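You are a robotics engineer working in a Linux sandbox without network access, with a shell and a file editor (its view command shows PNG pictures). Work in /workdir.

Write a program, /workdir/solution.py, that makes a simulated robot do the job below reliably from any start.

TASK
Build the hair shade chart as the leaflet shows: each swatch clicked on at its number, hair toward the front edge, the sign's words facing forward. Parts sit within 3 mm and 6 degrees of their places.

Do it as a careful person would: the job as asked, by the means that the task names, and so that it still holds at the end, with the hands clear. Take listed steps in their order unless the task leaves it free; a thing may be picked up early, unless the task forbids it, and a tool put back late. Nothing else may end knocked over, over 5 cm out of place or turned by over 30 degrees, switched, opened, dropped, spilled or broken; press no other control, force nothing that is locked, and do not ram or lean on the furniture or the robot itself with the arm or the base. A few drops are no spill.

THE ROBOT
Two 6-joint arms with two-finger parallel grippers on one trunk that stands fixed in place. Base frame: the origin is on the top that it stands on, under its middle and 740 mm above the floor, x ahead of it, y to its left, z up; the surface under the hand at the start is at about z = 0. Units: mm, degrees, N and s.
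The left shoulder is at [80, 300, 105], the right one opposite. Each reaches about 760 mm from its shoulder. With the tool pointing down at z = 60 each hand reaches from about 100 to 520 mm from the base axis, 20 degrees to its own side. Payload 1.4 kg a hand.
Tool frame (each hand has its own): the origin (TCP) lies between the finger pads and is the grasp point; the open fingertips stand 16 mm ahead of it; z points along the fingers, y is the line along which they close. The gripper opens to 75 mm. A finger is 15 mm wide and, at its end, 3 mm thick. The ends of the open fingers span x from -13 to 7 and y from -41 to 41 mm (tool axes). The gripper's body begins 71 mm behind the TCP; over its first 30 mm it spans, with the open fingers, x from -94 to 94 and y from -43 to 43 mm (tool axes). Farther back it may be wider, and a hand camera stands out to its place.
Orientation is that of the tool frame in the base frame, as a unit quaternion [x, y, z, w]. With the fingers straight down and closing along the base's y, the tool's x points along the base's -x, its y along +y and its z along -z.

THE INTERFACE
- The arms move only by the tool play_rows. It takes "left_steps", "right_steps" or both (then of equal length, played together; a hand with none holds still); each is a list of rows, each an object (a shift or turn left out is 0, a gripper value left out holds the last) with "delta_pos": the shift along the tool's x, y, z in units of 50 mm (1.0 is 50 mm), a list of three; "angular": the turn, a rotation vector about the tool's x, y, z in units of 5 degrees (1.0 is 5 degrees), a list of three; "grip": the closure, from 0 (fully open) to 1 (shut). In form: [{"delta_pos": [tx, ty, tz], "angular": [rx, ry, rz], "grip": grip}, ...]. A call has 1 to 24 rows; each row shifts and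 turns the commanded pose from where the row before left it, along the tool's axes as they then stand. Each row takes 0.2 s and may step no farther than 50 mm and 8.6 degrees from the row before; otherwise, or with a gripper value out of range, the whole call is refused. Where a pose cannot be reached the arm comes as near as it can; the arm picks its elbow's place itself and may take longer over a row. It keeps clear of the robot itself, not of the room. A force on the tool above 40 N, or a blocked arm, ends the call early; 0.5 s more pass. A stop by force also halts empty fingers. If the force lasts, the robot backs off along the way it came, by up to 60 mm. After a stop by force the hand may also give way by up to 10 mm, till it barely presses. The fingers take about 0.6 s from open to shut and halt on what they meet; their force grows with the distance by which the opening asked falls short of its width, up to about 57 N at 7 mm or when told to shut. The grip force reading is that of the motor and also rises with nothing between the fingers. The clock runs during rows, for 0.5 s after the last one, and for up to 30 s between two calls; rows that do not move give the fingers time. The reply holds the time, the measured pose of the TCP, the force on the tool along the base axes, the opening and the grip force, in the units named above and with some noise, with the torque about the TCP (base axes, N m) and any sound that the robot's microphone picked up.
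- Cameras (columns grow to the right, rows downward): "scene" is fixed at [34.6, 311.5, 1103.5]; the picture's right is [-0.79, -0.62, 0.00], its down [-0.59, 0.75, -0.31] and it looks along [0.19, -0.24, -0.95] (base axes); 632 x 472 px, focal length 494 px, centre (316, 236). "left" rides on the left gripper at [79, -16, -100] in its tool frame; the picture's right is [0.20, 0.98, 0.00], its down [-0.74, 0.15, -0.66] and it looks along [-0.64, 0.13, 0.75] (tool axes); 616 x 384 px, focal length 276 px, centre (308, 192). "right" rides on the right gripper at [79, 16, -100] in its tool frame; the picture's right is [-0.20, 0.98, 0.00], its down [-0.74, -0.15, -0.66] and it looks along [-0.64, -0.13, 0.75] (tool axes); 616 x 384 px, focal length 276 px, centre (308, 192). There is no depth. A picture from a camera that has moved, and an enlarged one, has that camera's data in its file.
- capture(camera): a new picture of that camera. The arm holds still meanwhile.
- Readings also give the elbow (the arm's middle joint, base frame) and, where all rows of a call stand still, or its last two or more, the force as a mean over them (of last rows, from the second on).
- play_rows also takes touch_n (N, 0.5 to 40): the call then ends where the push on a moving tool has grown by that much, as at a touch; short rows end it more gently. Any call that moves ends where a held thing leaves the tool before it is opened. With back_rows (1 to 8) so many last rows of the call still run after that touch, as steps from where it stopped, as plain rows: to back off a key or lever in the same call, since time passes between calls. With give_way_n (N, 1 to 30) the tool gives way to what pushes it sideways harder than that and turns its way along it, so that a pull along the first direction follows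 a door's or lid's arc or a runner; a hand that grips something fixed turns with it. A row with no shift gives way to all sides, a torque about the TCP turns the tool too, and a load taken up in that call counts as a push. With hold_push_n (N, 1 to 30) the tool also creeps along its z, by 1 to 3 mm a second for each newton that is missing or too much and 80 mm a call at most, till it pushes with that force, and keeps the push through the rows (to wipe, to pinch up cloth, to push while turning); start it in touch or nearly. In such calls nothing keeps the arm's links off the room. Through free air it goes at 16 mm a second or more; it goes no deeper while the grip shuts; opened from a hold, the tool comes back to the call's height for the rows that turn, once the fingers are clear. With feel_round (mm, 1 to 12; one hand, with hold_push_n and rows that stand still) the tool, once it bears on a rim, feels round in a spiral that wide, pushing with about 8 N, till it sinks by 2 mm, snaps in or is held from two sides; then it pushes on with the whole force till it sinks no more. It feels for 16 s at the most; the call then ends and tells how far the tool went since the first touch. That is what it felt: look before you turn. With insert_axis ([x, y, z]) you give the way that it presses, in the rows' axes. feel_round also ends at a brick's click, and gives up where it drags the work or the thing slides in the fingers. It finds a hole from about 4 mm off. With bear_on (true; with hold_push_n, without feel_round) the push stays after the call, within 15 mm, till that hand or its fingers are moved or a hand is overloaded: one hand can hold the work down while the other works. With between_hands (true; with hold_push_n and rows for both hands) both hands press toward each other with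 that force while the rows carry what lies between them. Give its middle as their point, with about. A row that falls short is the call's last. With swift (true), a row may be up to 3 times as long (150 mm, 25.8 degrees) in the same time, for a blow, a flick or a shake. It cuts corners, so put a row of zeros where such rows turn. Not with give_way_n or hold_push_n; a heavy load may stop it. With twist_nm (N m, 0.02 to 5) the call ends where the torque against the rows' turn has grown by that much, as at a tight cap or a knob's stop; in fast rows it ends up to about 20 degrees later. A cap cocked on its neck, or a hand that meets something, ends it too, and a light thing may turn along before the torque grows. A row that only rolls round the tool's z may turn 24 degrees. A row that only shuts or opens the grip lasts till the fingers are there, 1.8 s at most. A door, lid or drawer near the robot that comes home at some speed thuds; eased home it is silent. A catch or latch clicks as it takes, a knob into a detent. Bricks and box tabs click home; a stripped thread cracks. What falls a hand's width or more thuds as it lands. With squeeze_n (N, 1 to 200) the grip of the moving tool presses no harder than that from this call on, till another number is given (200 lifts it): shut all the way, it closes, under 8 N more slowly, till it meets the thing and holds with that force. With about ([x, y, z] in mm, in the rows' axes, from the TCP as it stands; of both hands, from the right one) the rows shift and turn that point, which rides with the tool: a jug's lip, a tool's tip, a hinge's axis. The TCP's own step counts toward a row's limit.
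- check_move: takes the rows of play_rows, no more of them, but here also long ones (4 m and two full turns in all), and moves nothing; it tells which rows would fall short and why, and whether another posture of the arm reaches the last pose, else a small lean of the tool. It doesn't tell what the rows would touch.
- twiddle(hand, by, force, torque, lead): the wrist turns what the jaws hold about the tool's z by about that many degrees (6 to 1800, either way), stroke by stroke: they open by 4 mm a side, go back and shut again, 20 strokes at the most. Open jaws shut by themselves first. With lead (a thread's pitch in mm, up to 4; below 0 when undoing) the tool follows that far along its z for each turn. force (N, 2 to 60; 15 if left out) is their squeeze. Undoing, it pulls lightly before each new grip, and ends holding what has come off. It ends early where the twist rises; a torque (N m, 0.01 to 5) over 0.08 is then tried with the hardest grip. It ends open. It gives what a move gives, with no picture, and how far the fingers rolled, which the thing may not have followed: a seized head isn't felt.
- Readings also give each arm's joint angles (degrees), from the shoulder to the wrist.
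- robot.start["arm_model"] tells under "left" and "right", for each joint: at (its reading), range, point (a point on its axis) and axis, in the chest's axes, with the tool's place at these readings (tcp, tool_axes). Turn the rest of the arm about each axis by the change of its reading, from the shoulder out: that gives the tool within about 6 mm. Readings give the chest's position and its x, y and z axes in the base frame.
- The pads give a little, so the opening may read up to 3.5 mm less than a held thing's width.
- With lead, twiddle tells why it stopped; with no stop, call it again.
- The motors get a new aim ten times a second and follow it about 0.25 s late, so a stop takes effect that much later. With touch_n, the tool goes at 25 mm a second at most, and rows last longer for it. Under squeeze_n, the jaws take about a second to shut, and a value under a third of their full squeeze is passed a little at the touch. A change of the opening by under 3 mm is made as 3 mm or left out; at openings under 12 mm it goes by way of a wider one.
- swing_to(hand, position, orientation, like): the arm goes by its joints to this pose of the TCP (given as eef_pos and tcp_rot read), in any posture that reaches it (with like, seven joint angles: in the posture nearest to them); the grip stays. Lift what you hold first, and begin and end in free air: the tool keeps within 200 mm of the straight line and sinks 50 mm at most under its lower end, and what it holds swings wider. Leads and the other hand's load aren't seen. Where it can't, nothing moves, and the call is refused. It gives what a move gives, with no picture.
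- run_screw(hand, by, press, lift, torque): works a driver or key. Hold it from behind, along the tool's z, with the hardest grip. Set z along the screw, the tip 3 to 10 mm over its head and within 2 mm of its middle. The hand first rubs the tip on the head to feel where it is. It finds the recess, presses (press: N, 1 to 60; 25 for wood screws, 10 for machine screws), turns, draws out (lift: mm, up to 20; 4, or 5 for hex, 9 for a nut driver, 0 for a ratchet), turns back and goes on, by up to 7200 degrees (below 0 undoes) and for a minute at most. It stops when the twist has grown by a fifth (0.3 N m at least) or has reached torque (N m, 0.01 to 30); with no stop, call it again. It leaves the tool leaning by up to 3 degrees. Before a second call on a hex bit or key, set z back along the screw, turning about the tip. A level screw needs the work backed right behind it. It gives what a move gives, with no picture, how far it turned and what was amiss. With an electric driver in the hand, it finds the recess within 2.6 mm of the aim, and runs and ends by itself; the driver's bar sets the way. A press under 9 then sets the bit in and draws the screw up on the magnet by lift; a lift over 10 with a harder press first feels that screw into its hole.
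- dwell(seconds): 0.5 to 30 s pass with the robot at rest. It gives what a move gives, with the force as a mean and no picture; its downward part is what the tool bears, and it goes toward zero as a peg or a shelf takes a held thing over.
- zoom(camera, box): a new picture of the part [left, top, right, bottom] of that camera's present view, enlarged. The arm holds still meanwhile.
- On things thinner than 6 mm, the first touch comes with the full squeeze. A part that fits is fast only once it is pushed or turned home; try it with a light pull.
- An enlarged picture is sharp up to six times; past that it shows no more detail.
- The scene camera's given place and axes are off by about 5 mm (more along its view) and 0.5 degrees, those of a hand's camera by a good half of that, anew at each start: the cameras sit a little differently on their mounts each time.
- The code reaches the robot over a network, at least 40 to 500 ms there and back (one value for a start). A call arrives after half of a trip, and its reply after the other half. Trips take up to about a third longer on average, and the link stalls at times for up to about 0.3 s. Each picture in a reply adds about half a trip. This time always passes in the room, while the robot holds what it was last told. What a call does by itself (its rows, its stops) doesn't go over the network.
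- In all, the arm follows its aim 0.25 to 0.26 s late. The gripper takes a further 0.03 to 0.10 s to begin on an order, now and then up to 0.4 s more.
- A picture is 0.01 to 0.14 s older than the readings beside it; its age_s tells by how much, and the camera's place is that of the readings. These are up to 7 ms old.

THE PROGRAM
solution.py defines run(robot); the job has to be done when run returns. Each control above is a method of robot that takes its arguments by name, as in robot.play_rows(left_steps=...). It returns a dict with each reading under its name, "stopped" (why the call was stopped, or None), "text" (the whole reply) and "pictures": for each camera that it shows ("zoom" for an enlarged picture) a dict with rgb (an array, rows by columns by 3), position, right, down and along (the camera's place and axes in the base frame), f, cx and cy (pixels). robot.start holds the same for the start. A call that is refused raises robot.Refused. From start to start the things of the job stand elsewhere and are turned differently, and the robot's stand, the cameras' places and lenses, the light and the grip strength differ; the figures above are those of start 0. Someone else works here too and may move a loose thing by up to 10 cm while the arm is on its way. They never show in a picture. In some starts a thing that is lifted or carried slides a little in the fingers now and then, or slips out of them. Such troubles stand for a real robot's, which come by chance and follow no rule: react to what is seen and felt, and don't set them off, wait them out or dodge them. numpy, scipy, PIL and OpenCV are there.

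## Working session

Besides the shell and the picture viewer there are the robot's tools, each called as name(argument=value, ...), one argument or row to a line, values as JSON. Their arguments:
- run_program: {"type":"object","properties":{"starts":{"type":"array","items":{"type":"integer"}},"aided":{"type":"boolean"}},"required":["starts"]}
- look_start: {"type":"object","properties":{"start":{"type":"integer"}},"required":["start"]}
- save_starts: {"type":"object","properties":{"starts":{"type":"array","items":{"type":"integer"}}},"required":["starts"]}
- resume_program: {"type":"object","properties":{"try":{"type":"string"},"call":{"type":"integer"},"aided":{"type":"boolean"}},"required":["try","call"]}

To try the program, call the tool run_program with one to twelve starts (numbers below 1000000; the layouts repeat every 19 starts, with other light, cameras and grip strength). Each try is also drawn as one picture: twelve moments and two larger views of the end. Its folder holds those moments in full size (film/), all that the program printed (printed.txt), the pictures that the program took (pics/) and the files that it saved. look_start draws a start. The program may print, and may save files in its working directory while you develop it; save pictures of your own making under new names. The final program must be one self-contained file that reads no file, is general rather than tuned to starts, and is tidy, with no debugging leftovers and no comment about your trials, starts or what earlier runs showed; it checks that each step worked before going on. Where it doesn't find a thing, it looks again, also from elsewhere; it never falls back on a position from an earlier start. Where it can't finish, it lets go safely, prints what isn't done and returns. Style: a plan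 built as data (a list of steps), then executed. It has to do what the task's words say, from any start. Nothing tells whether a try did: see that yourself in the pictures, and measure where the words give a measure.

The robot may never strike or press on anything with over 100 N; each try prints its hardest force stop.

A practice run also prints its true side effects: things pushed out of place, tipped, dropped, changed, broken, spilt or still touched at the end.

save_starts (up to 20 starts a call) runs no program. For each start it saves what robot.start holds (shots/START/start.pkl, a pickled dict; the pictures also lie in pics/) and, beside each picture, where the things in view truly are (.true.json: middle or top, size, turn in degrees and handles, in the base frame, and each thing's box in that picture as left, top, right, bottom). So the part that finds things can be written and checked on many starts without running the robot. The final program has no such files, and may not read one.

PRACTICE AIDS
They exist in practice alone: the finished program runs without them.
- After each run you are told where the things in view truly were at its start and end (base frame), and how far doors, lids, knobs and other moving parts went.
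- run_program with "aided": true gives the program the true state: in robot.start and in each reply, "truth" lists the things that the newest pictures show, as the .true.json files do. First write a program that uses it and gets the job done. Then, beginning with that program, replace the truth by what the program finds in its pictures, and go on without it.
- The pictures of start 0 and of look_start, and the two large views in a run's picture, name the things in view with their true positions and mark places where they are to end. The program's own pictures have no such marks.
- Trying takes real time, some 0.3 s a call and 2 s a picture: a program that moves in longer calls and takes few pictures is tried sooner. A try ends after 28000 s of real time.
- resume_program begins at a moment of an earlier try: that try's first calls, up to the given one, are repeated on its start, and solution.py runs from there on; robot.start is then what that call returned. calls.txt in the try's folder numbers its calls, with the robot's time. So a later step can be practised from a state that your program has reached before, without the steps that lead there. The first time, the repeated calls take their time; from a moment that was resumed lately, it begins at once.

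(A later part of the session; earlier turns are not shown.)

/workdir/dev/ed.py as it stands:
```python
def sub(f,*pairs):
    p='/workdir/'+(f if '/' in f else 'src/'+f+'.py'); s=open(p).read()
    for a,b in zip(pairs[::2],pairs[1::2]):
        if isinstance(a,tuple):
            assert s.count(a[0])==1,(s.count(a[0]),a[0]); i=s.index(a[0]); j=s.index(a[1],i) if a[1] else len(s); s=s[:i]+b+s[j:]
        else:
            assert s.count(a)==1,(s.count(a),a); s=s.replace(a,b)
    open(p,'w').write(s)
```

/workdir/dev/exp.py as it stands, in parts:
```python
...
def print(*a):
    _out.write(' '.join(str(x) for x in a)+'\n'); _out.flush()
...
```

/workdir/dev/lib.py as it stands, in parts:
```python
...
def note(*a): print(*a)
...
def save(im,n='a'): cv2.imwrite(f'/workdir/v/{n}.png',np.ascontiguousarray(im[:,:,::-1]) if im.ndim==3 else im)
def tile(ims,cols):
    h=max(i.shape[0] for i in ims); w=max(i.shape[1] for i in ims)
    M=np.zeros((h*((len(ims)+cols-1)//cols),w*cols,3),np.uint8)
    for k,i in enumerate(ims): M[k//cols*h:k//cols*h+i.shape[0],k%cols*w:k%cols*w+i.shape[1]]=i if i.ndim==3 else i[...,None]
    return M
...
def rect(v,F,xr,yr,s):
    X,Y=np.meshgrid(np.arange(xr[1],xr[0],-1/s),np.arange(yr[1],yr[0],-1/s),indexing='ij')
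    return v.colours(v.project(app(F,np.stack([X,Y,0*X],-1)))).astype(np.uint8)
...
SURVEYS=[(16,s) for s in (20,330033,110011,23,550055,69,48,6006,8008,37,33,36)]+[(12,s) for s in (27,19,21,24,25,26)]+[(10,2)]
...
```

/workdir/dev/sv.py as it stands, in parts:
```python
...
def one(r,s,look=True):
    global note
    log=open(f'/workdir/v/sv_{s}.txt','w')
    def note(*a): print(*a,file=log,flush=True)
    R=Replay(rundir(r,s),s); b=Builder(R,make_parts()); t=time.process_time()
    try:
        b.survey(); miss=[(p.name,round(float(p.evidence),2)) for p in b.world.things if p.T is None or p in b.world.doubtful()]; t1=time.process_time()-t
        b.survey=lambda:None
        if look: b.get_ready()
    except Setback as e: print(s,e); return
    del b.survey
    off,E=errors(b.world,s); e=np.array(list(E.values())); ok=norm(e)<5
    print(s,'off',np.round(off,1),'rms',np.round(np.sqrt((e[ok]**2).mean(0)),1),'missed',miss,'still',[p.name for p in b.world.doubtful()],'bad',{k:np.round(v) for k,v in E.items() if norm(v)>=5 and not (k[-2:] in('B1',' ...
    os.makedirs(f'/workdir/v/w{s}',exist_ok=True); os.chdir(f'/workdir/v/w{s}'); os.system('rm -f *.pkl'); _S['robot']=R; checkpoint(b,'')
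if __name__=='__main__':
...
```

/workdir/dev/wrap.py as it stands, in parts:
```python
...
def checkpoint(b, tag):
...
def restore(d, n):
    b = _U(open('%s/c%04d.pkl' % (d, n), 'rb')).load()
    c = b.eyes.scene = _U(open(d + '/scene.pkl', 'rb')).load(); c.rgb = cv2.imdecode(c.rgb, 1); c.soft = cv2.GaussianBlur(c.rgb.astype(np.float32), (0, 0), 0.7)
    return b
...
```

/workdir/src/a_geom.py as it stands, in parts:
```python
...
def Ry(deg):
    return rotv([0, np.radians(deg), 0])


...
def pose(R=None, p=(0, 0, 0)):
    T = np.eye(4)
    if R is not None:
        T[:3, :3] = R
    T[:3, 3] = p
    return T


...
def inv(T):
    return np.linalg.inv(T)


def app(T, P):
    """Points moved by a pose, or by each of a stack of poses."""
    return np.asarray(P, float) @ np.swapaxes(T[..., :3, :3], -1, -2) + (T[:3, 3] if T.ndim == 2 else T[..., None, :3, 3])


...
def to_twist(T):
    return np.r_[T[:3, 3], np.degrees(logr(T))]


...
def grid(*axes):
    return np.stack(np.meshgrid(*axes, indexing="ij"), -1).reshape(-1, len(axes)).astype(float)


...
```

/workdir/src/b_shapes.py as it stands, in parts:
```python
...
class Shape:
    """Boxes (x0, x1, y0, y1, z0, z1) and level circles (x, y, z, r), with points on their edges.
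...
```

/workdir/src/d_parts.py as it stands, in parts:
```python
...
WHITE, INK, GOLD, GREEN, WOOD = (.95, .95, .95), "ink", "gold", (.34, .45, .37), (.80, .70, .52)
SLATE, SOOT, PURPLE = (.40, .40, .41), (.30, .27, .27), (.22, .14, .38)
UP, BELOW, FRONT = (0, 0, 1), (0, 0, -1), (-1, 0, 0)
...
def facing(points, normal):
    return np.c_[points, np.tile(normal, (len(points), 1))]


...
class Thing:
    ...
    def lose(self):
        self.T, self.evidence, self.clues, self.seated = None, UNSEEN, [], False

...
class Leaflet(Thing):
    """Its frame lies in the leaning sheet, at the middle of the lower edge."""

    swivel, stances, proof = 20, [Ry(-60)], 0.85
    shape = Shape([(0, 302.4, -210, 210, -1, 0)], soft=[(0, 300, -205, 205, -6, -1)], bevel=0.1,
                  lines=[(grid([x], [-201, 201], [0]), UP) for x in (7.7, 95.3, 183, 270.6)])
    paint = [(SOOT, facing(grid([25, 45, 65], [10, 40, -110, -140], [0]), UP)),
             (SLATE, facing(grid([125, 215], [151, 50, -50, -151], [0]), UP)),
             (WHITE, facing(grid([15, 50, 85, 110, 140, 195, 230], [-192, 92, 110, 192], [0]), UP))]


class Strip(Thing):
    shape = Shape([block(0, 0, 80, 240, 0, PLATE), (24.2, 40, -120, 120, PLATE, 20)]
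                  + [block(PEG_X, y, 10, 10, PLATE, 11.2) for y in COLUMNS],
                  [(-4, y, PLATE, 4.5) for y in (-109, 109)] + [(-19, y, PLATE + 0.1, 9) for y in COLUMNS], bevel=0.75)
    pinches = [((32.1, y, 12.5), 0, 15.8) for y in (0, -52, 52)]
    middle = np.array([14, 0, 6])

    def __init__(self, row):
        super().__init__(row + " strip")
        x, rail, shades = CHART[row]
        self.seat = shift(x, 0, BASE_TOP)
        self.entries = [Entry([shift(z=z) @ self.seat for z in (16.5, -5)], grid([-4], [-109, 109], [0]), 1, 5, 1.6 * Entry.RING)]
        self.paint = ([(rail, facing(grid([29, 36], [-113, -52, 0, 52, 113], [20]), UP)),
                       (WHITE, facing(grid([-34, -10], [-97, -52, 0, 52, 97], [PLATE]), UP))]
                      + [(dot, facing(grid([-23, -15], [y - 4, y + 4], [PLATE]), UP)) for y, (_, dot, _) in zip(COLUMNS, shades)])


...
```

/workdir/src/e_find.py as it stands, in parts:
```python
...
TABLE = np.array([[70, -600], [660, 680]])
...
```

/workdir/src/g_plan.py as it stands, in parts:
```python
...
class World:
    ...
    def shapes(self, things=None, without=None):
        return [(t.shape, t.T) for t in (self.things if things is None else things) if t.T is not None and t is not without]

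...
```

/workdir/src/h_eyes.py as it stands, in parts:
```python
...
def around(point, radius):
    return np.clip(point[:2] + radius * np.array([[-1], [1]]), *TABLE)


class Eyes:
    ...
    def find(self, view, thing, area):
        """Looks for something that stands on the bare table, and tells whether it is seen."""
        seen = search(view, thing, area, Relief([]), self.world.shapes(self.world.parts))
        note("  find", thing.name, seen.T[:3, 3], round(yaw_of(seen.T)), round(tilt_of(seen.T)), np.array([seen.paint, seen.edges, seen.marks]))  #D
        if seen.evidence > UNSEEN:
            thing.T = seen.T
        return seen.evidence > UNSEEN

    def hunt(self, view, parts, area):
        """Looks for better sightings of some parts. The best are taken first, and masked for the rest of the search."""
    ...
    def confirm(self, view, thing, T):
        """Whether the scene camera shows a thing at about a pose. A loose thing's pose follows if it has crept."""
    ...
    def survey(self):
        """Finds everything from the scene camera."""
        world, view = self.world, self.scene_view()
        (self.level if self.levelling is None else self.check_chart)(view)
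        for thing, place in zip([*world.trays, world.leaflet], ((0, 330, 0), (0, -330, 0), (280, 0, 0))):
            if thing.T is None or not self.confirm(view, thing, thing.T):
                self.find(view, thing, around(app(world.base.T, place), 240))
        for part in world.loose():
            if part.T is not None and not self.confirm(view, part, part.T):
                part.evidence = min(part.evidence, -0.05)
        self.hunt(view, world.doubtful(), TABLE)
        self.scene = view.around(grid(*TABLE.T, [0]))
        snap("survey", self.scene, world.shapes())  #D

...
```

View /workdir/v/a.png

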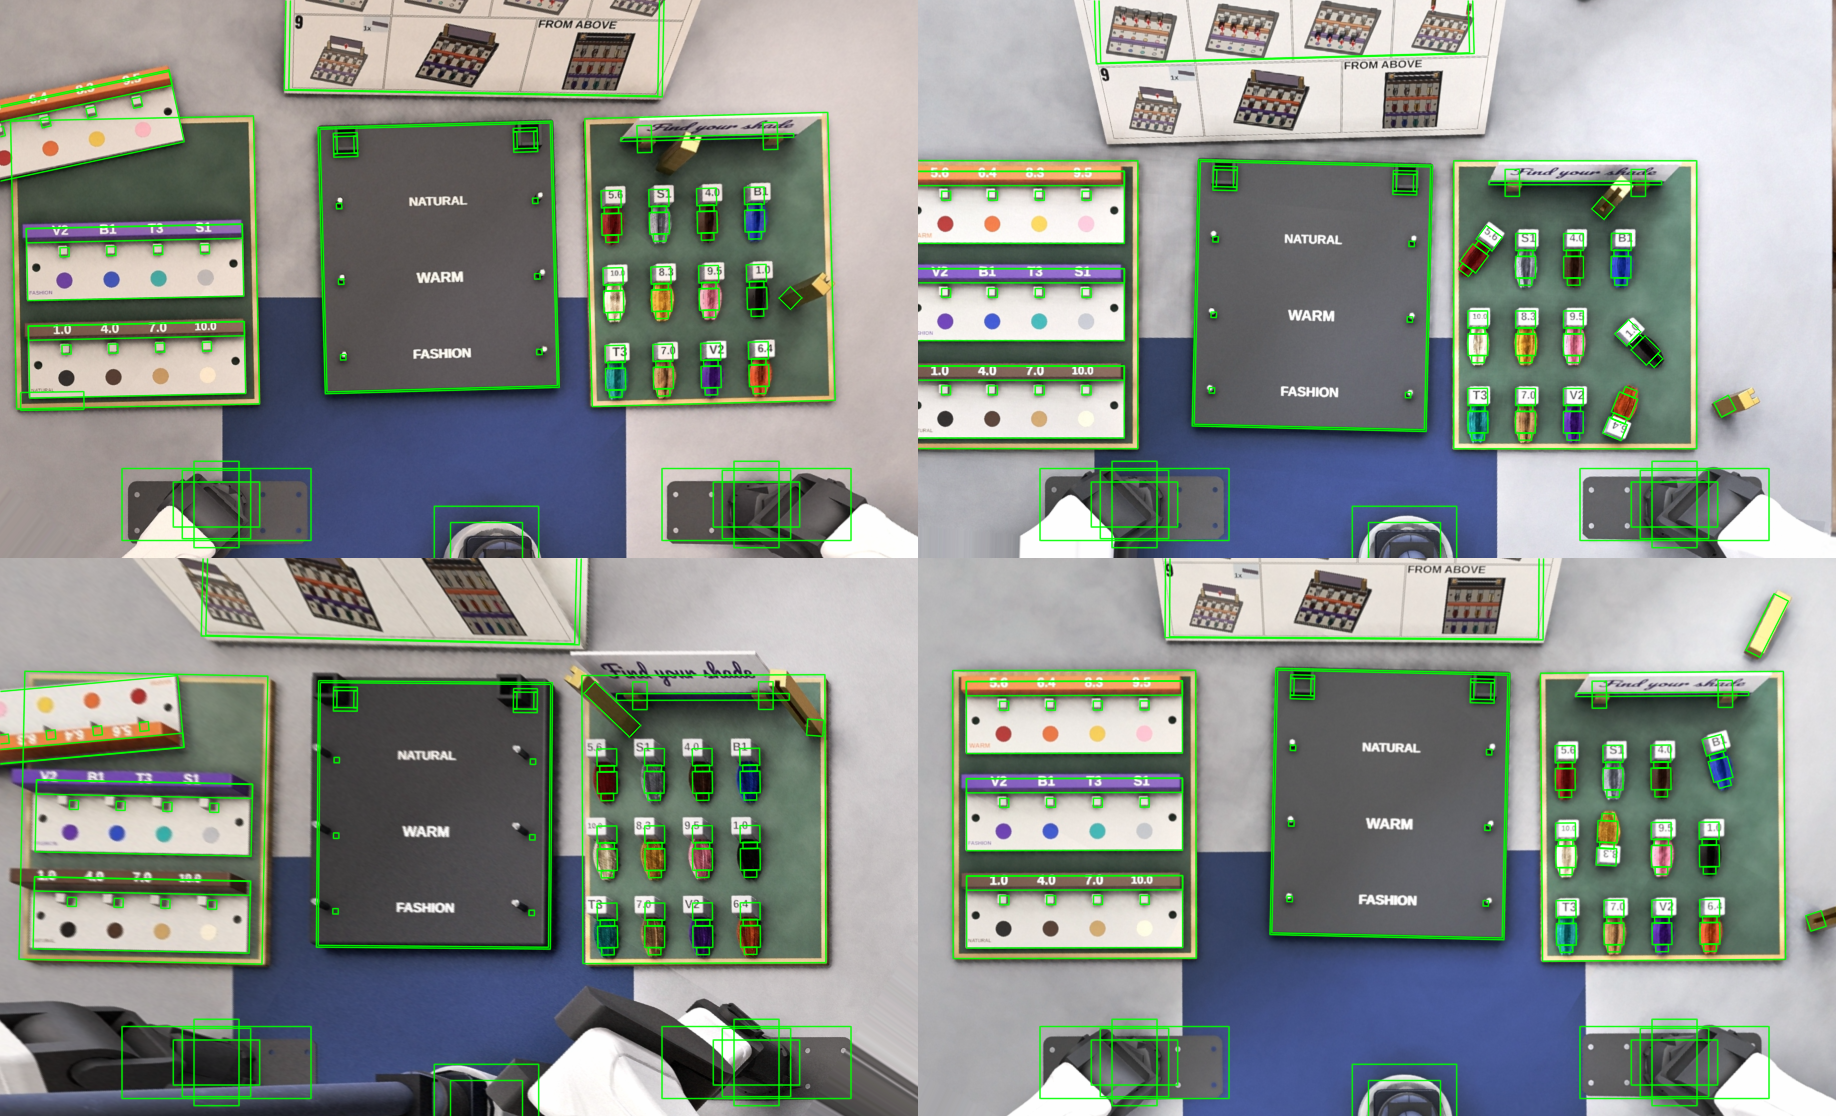

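```bash
cd /workdir/dev && tail -12 sv.py; cat > rf.py <<'EOF'
exec(open('lib.py').read())
for r,s in SURVEYS[int(sys.argv[1])::2]:
    b=restore(f'/workdir/v/w{s}',0); v=b.eyes.scene; w=b.world
    posts=[p for p in w.parts if isinstance(p,Post)]
    out=[]; note=lambda *a: out.append(a[-1])
    b.eyes.find(v,w.leaflet,around(app(w.base.T,(280,0,0)),240))
    if len(sys.argv)>2:
        for p in posts: p.lose()
        b.eyes.hunt(v,posts,TABLE); os.chdir(f'/workdir/v/w{s}'); checkpoint(b,'')
    print(s,out[0],to_twist(inv(w.base.T)@w.leaflet.T@pose(Ry(60))),flush=True)
EOF
(python rf.py 0 save > /tmp/p0.txt 2>&1 & python rf.py 1 save > /tmp/p1.txt 2>&1; wait); cat /tmp/p0.txt /tmp/p1.txt
```

```text
    try:
        b.survey(); miss=[(p.name,round(float(p.evidence),2)) for p in b.world.things if p.T is None or p in b.world.doubtful()]; t1=time.process_time()-t
        b.survey=lambda:None
        if look: b.get_ready()
    except Setback as e: print(s,e); return
    del b.survey
    off,E=errors(b.world,s); e=np.array(list(E.values())); ok=norm(e)<5
    print(s,'off',np.round(off,1),'rms',np.round(np.sqrt((e[ok]**2).mean(0)),1),'missed',miss,'still',[p.name for p in b.world.doubtful()],'bad',{k:np.round(v) for k,v in E.items() if norm(v)>=5 and not (k[-2:] in('B1','T3','S1','.0') and norm(v)>30 and {p.name:p for p in b.world.things}[k].evidence>.3)},'trays',*[np.round(app(b.world.M,t.T[:3,3])[:2],1) for t in b.world.trays if t.T is not None],'cpu %.0f+%.0f'%(t1,time.process_time()-t-t1),'MB',resource.getrusage(0).ru_maxrss//1000,flush=True)
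    os.makedirs(f'/workdir/v/w{s}',exist_ok=True); os.chdir(f'/workdir/v/w{s}'); os.system('rm -f *.pkl'); _S['robot']=R; checkpoint(b,'')
if __name__=='__main__':
    a=sys.argv[1]
    for r,s in (SURVEYS[int(a[1])::2] if a[0]=='h' else [x for x in SURVEYS if str(x[1]) in a.split(',')]): one(r,s,len(sys.argv)>2)
20 [0.22 0.6  0.  ] [316.38 242.46   3.     0.    -0.   -34.18]
110011 [0.31 0.72 0.  ] [184.34 -59.56   3.    -0.     0.    -2.23]
550055 [0.35 0.57 0.  ] [190.18  46.55   3.     0.    -0.    -0.83]
48 [0.32 0.67 0.  ] [176.45 -76.92   3.    -0.     0.     0.15]
8008 [0.35 0.61 0.  ] [173.79  23.28   3.    -0.    -0.     2.93]
33 [0.28 0.46 0.  ] [180.93 153.2    3.    -0.     0.     0.95]
27 [0.36 0.63 0.  ] [183.85  21.54   3.     0.    -0.     1.63]
21 [0.32 0.69 0.  ] [203.25 -18.71   3.    -0.    -0.     0.64]
25 [0.29 0.65 0.  ] [181.05 -43.44   3.    -0.     0.    -2.58]
2 [0.37 0.57 0.  ] [199.86 -18.77   3.     0.    -0.     0.45]
330033 [0.25 0.66 0.  ] [182.3  -25.     3.    -0.    -0.     2.82]
23 [0.37 0.61 0.  ] [192.33 -22.92   3.     0.    -0.     4.12]
69 [0.38 0.58 0.  ] [187.27  29.56   3.     0.    -0.    -0.66]
6006 [0.33 0.71 0.  ] [203.09 -18.85   3.     0.    -0.     0.56]
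37 [0.42 0.72 0.  ] [186.34 -41.38   3.    -0.    -0.    -2.2 ]
36 [0.27 0.71 0.  ] [205.3  -32.13   3.    -0.     0.     2.51]
19 [0.3  0.71 0.  ] [181.43 -14.31   3.    -0.     0.    -1.68]
24 [0.35 0.7  0.  ] [193.2   48.38   3.     0.     0.    -0.99]
26 [0.31 0.69 0.  ] [ 177.07 -110.39    3.     -0.     -0.      3.03]
```

```bash
cd /workdir/dev && cat > /tmp/e.py <<'EOF'
exec(open('/workdir/dev/ed.py').read())
sub('d_parts','soft=[(0, 300, -205, 205, -6, -1)], bevel=0.1','soft=[(0, 300, -205, 205, -1.5, -1)], bevel=0.1','swivel, stances, proof = 20, [Ry(-60)], 0.85','swivel, stances, proof = 10, [Ry(-60)], 0.85')
sub('h_eyes','''        for thing, place in zip([*world.trays, world.leaflet], ((0, 330, 0), (0, -330, 0), (280, 0, 0))):
            if thing.T is None or not self.confirm(view, thing, thing.T):
                self.find(view, thing, around(app(world.base.T, place), 240))''','''        for thing, place, leeway in zip([*world.trays, world.leaflet], ((0, 330, 0), (0, -330, 0), (265, 0, 0)), (200, 200, (40, 160))):
            if thing.T is None or not self.confirm(view, thing, thing.T):
                self.find(view, thing, around(app(world.base.T, place), leeway))''',
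'self.world.shapes(self.world.parts))\n        note("  find"','self.world.shapes(self.world.parts), keep=15)\n        note("  find"')
EOF
python /tmp/e.py; cat > lf.py <<'EOF'
exec(open('lib.py').read())
for r,s in SURVEYS[int(sys.argv[1])::2]:
    b=restore(f'/workdir/v/w{s}',0); v=b.eyes.scene; w=b.world
    for p in w.parts: p.T=None
    out=[]; note=lambda *a: out.append(a[-1]); P=[]; t0=time.time()
    for k in range(4):
        b.eyes.find(v,w.leaflet,around(app(w.base.T,(265+k,k*3,0)),(40,160))); P.append(to_twist(inv(w.base.T)@w.leaflet.T@pose(Ry(60)))[[0,1,5]])
    print(s,s%19,out[0],P[0],'spread',np.ptp(P,axis=0),'%.0fs'%((time.time()-t0)/4),flush=True)
EOF
(python lf.py 0 > /tmp/p0.txt 2>&1 & python lf.py 1 > /tmp/p1.txt 2>&1; wait); cat /tmp/p0.txt /tmp/p1.txt | sort -k2 -n
```

```text
19 0 [0.3  0.67 0.  ] [182.71 -15.93  -1.67] spread [0.   0.01 0.  ] 9s
110011 1 [0.36 0.63 0.  ] [183.58 -59.93  -2.43] spread [0.01 0.01 0.01] 6s
20 1 [0.28 0.53 0.  ] [183.87 -42.21  -2.58] spread [0.   0.01 0.  ] 5s
2 2 [0.34 0.57 0.  ] [204.64 -15.28   0.6 ] spread [2.81 8.67 0.61] 6s
21 2 [0.32 0.66 0.  ] [204.54 -18.54   0.64] spread [0. 0. 0.] 9s
6006 2 [0.32 0.7  0.  ] [204.34 -19.32   0.58] spread [0. 0. 0.] 7s
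330033 3 [0.25 0.62 0.  ] [181.06 -24.95   2.85] spread [ 15.59 313.1    0.11] 5s
23 4 [0.32 0.59 0.  ] [196.25 -19.38   4.06] spread [0.   0.01 0.  ] 7s
24 5 [0.35 0.65 0.  ] [194.59  48.55  -1.  ] spread [0. 0. 0.] 9s
550055 5 [0.3  0.63 0.  ] [196.02  62.62  -0.97] spread [ 0.21 12.29  0.01] 6s
25 6 [0.33 0.59 0.  ] [181.08 -43.39  -2.58] spread [1.69 0.1  0.02] 9s
26 7 [0.31 0.72 0.  ] [ 178.45 -110.57    3.04] spread [0. 0. 0.] 8s
27 8 [0.36 0.66 0.  ] [186.38  25.16   1.63] spread [0.   0.01 0.  ] 7s
8008 9 [0.35 0.64 0.  ] [174.84  23.85   2.93] spread [0. 0. 0.] 7s
48 10 [0.32 0.62 0.  ] [177.79 -77.83   0.15] spread [0.   0.01 0.  ] 7s
69 12 [0.35 0.62 0.  ] [191.43  33.97  -0.58] spread [0.01 0.05 0.  ] 6s
33 14 [0.3  0.53 0.  ] [184.26  44.29   0.93] spread [0. 0. 0.] 9s
36 17 [0.27 0.69 0.  ] [206.63 -31.99   2.49] spread [0. 0. 0.] 9s
37 18 [0.42 0.72 0.  ] [187.67 -41.47  -2.19] spread [0. 0. 0.] 9s
```

```bash
cd /workdir/dev && cat > lf2.py <<'EOF'
exec(open('lib.py').read())
ims=[]
for s in (37,33,550055,69):
    b=restore(f'/workdir/v/w{s}',0); v=b.eyes.scene; w=b.world
    for p in w.parts: p.T=None
    b.eyes.find(v,w.leaflet,around(app(w.base.T,(265,0,0)),(40,160)))
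    im=rect(v,w.leaflet.T,(-20,320),(-260,260),1.6).copy()
    for (c,P),col in zip(Leaflet.paint,((255,0,0),(0,0,255),(0,200,0))):
        for p in P: cv2.circle(im,(int((260-p[1])*1.6),int((320-p[0])*1.6)),3,col,-1)
    ims.append(im)
save(tile(ims,2))
EOF
python lf2.py
```

```text
  find leaflet [538.25  29.49   0.75] -1 60 [0.42 0.72 0.  ]
  find leaflet [532.39  56.43   0.75] 0 60 [0.3  0.53 0.  ]
  find leaflet [531.62 118.82   0.75] -1 60 [0.3  0.63 0.  ]
  find leaflet [538.22  47.66   0.75] -1 60 [0.35 0.62 0.  ]
```

View /workdir/v/a.png

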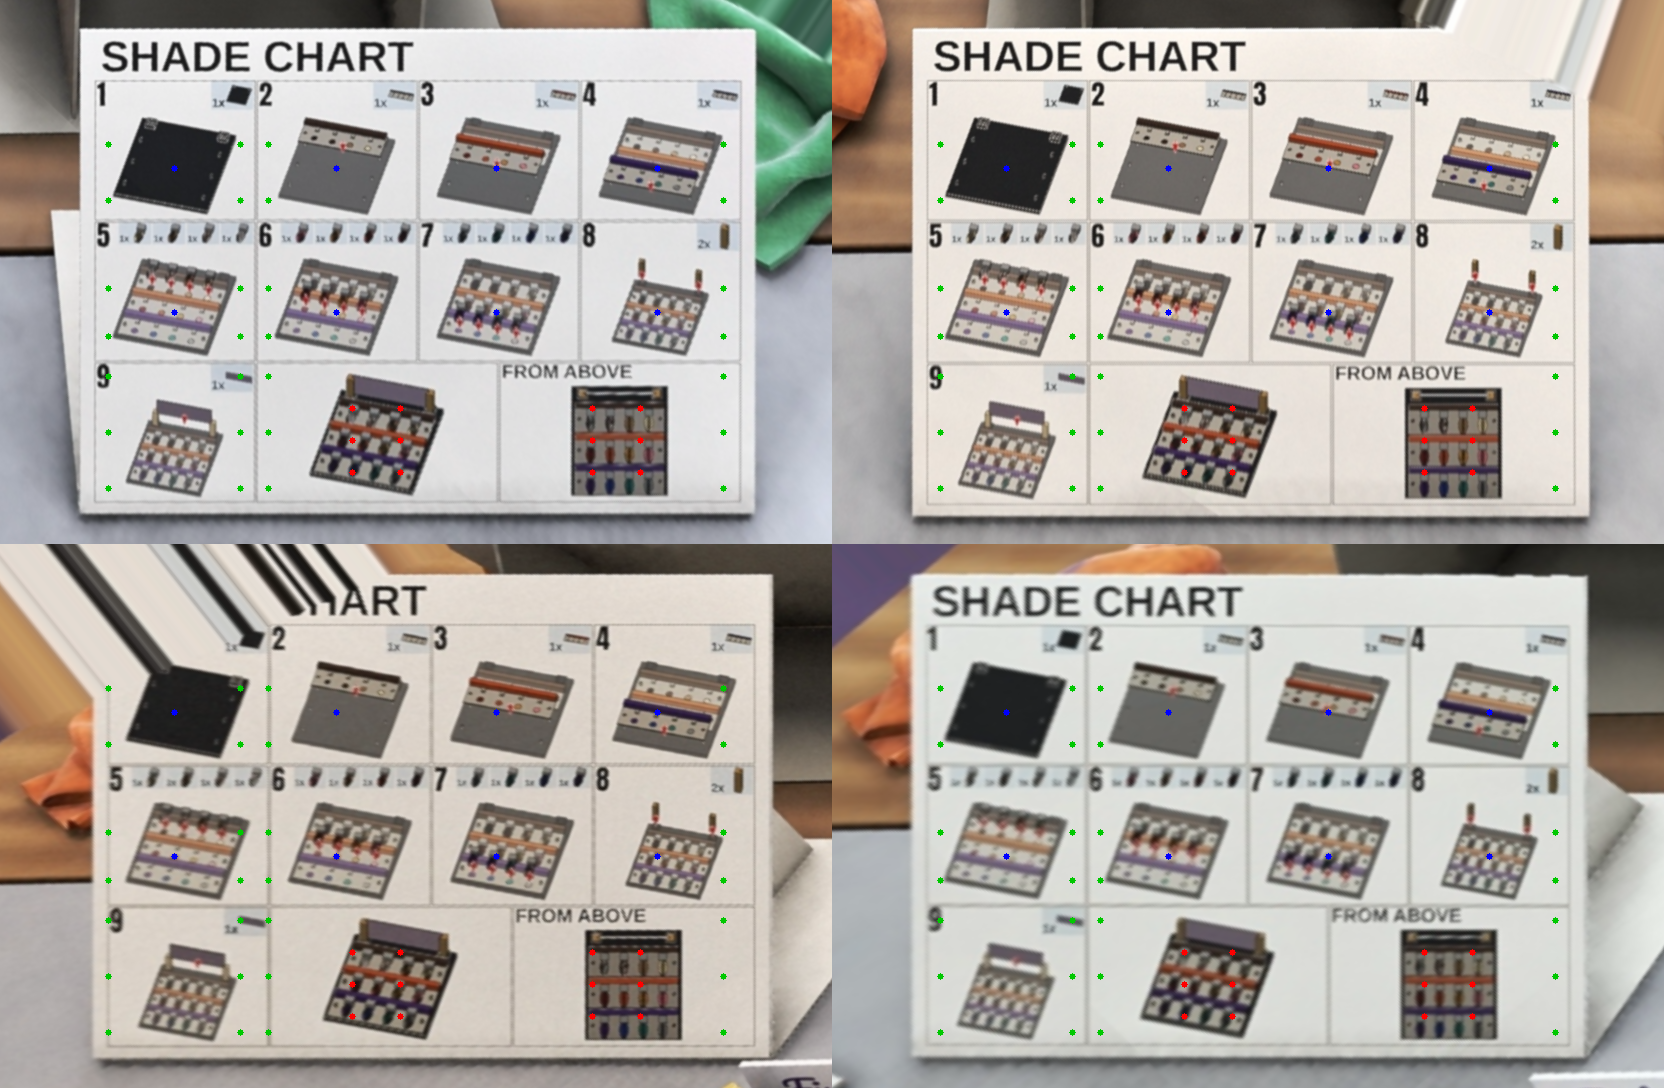

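```bash
cd /workdir/dev && cat > /tmp/e.py <<'EOF'
exec(open('/workdir/dev/ed.py').read())
sub('d_parts',('    shape = Shape([(0, 302.4','class Strip('),'''    shape = Shape([(0, 302.4, -210.5, 210.5, -1, 0)], soft=[(0, 300, -205, 205, -3, -1)], bevel=0.1,
                  lines=[(grid([x], [-201, 201], [0]), UP) for x in (7.7, 95.3, 183, 270.6)]
                  + [(grid([x, 270], [y], [0]), UP) for x, y in ((8, 201.5), (8, 100.7), (95, 0), (95, -100.7), (8, -201.5))])
    paint = [(SOOT, facing(np.r_[grid([25, 45, 65], [10, 40, -110, -140], [0]), grid([205, 225], [140, 160], [0])], UP)),
             (SLATE, facing(grid([125, 205], [50, -50, -151], [0]), UP)),
             (WHITE, facing(np.r_[grid([15, 45, 70], [-192, -70, -35, 80, 105]), grid([286], [-30, -80, -130, -190])] @ np.eye(2, 3), UP))]


''')
EOF
python /tmp/e.py; (python lf.py 0 > /tmp/p0.txt 2>&1 & python lf.py 1 > /tmp/p1.txt 2>&1; wait); cat /tmp/p0.txt /tmp/p1.txt | sort -k2 -n
```

```text
19 0 [0.35 0.69 0.  ] [182.34 -13.61  -1.69] spread [0. 0. 0.] 10s
110011 1 [0.35 0.69 0.  ] [186.42 -60.7   -2.35] spread [3.9  2.04 0.05] 8s
20 1 [0.32 0.52 0.  ] [181.87 -51.93  -2.43] spread [5.04 7.26 0.76] 6s
2 2 [0.42 0.57 0.  ] [202.28 -17.43   0.05] spread [0.06 0.05 0.01] 6s
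21 2 [0.37 0.66 0.  ] [204.1  -20.68   0.64] spread [0.01 2.03 0.02] 9s
6006 2 [0.38 0.69 0.  ] [203.92 -19.44   0.58] spread [0. 0. 0.] 8s
330033 3 [0.3  0.58 0.  ] [179.73 -35.59   2.9 ] spread [0. 0. 0.] 6s
23 4 [0.4  0.63 0.  ] [195.56 -16.67   4.07] spread [0.19 2.4  0.03] 9s
24 5 [0.42 0.63 0.  ] [194.09  48.2   -1.01] spread [0. 0. 0.] 10s
550055 5 [0.36 0.66 0.  ] [195.05  50.86  -0.93] spread [0. 0. 0.] 8s
25 6 [0.38 0.61 0.  ] [180.52 -43.05  -2.74] spread [1.18 0.19 0.15] 9s
26 7 [0.37 0.68 0.  ] [ 177.96 -110.83    2.98] spread [0. 0. 0.] 9s
27 8 [0.38 0.68 0.  ] [188.77  25.3    1.55] spread [0. 0. 0.] 8s
8008 9 [0.36 0.6  0.  ] [174.47  23.51   2.92] spread [0.09 1.66 0.02] 7s
48 10 [0.37 0.63 0.  ] [177.31 -75.05   0.11] spread [0.   2.3  0.02] 9s
69 12 [0.41 0.61 0.  ] [190.93  32.46  -0.75] spread [0.   0.01 0.  ] 7s
33 14 [0.36 0.56 0.  ] [183.63  44.05   0.86] spread [0. 0. 0.] 9s
36 17 [0.33 0.68 0.  ] [206.18 -32.2    2.46] spread [0. 0. 0.] 9s
37 18 [0.49 0.72 0.  ] [187.24 -41.05  -2.21] spread [0. 0. 0.] 2s
```

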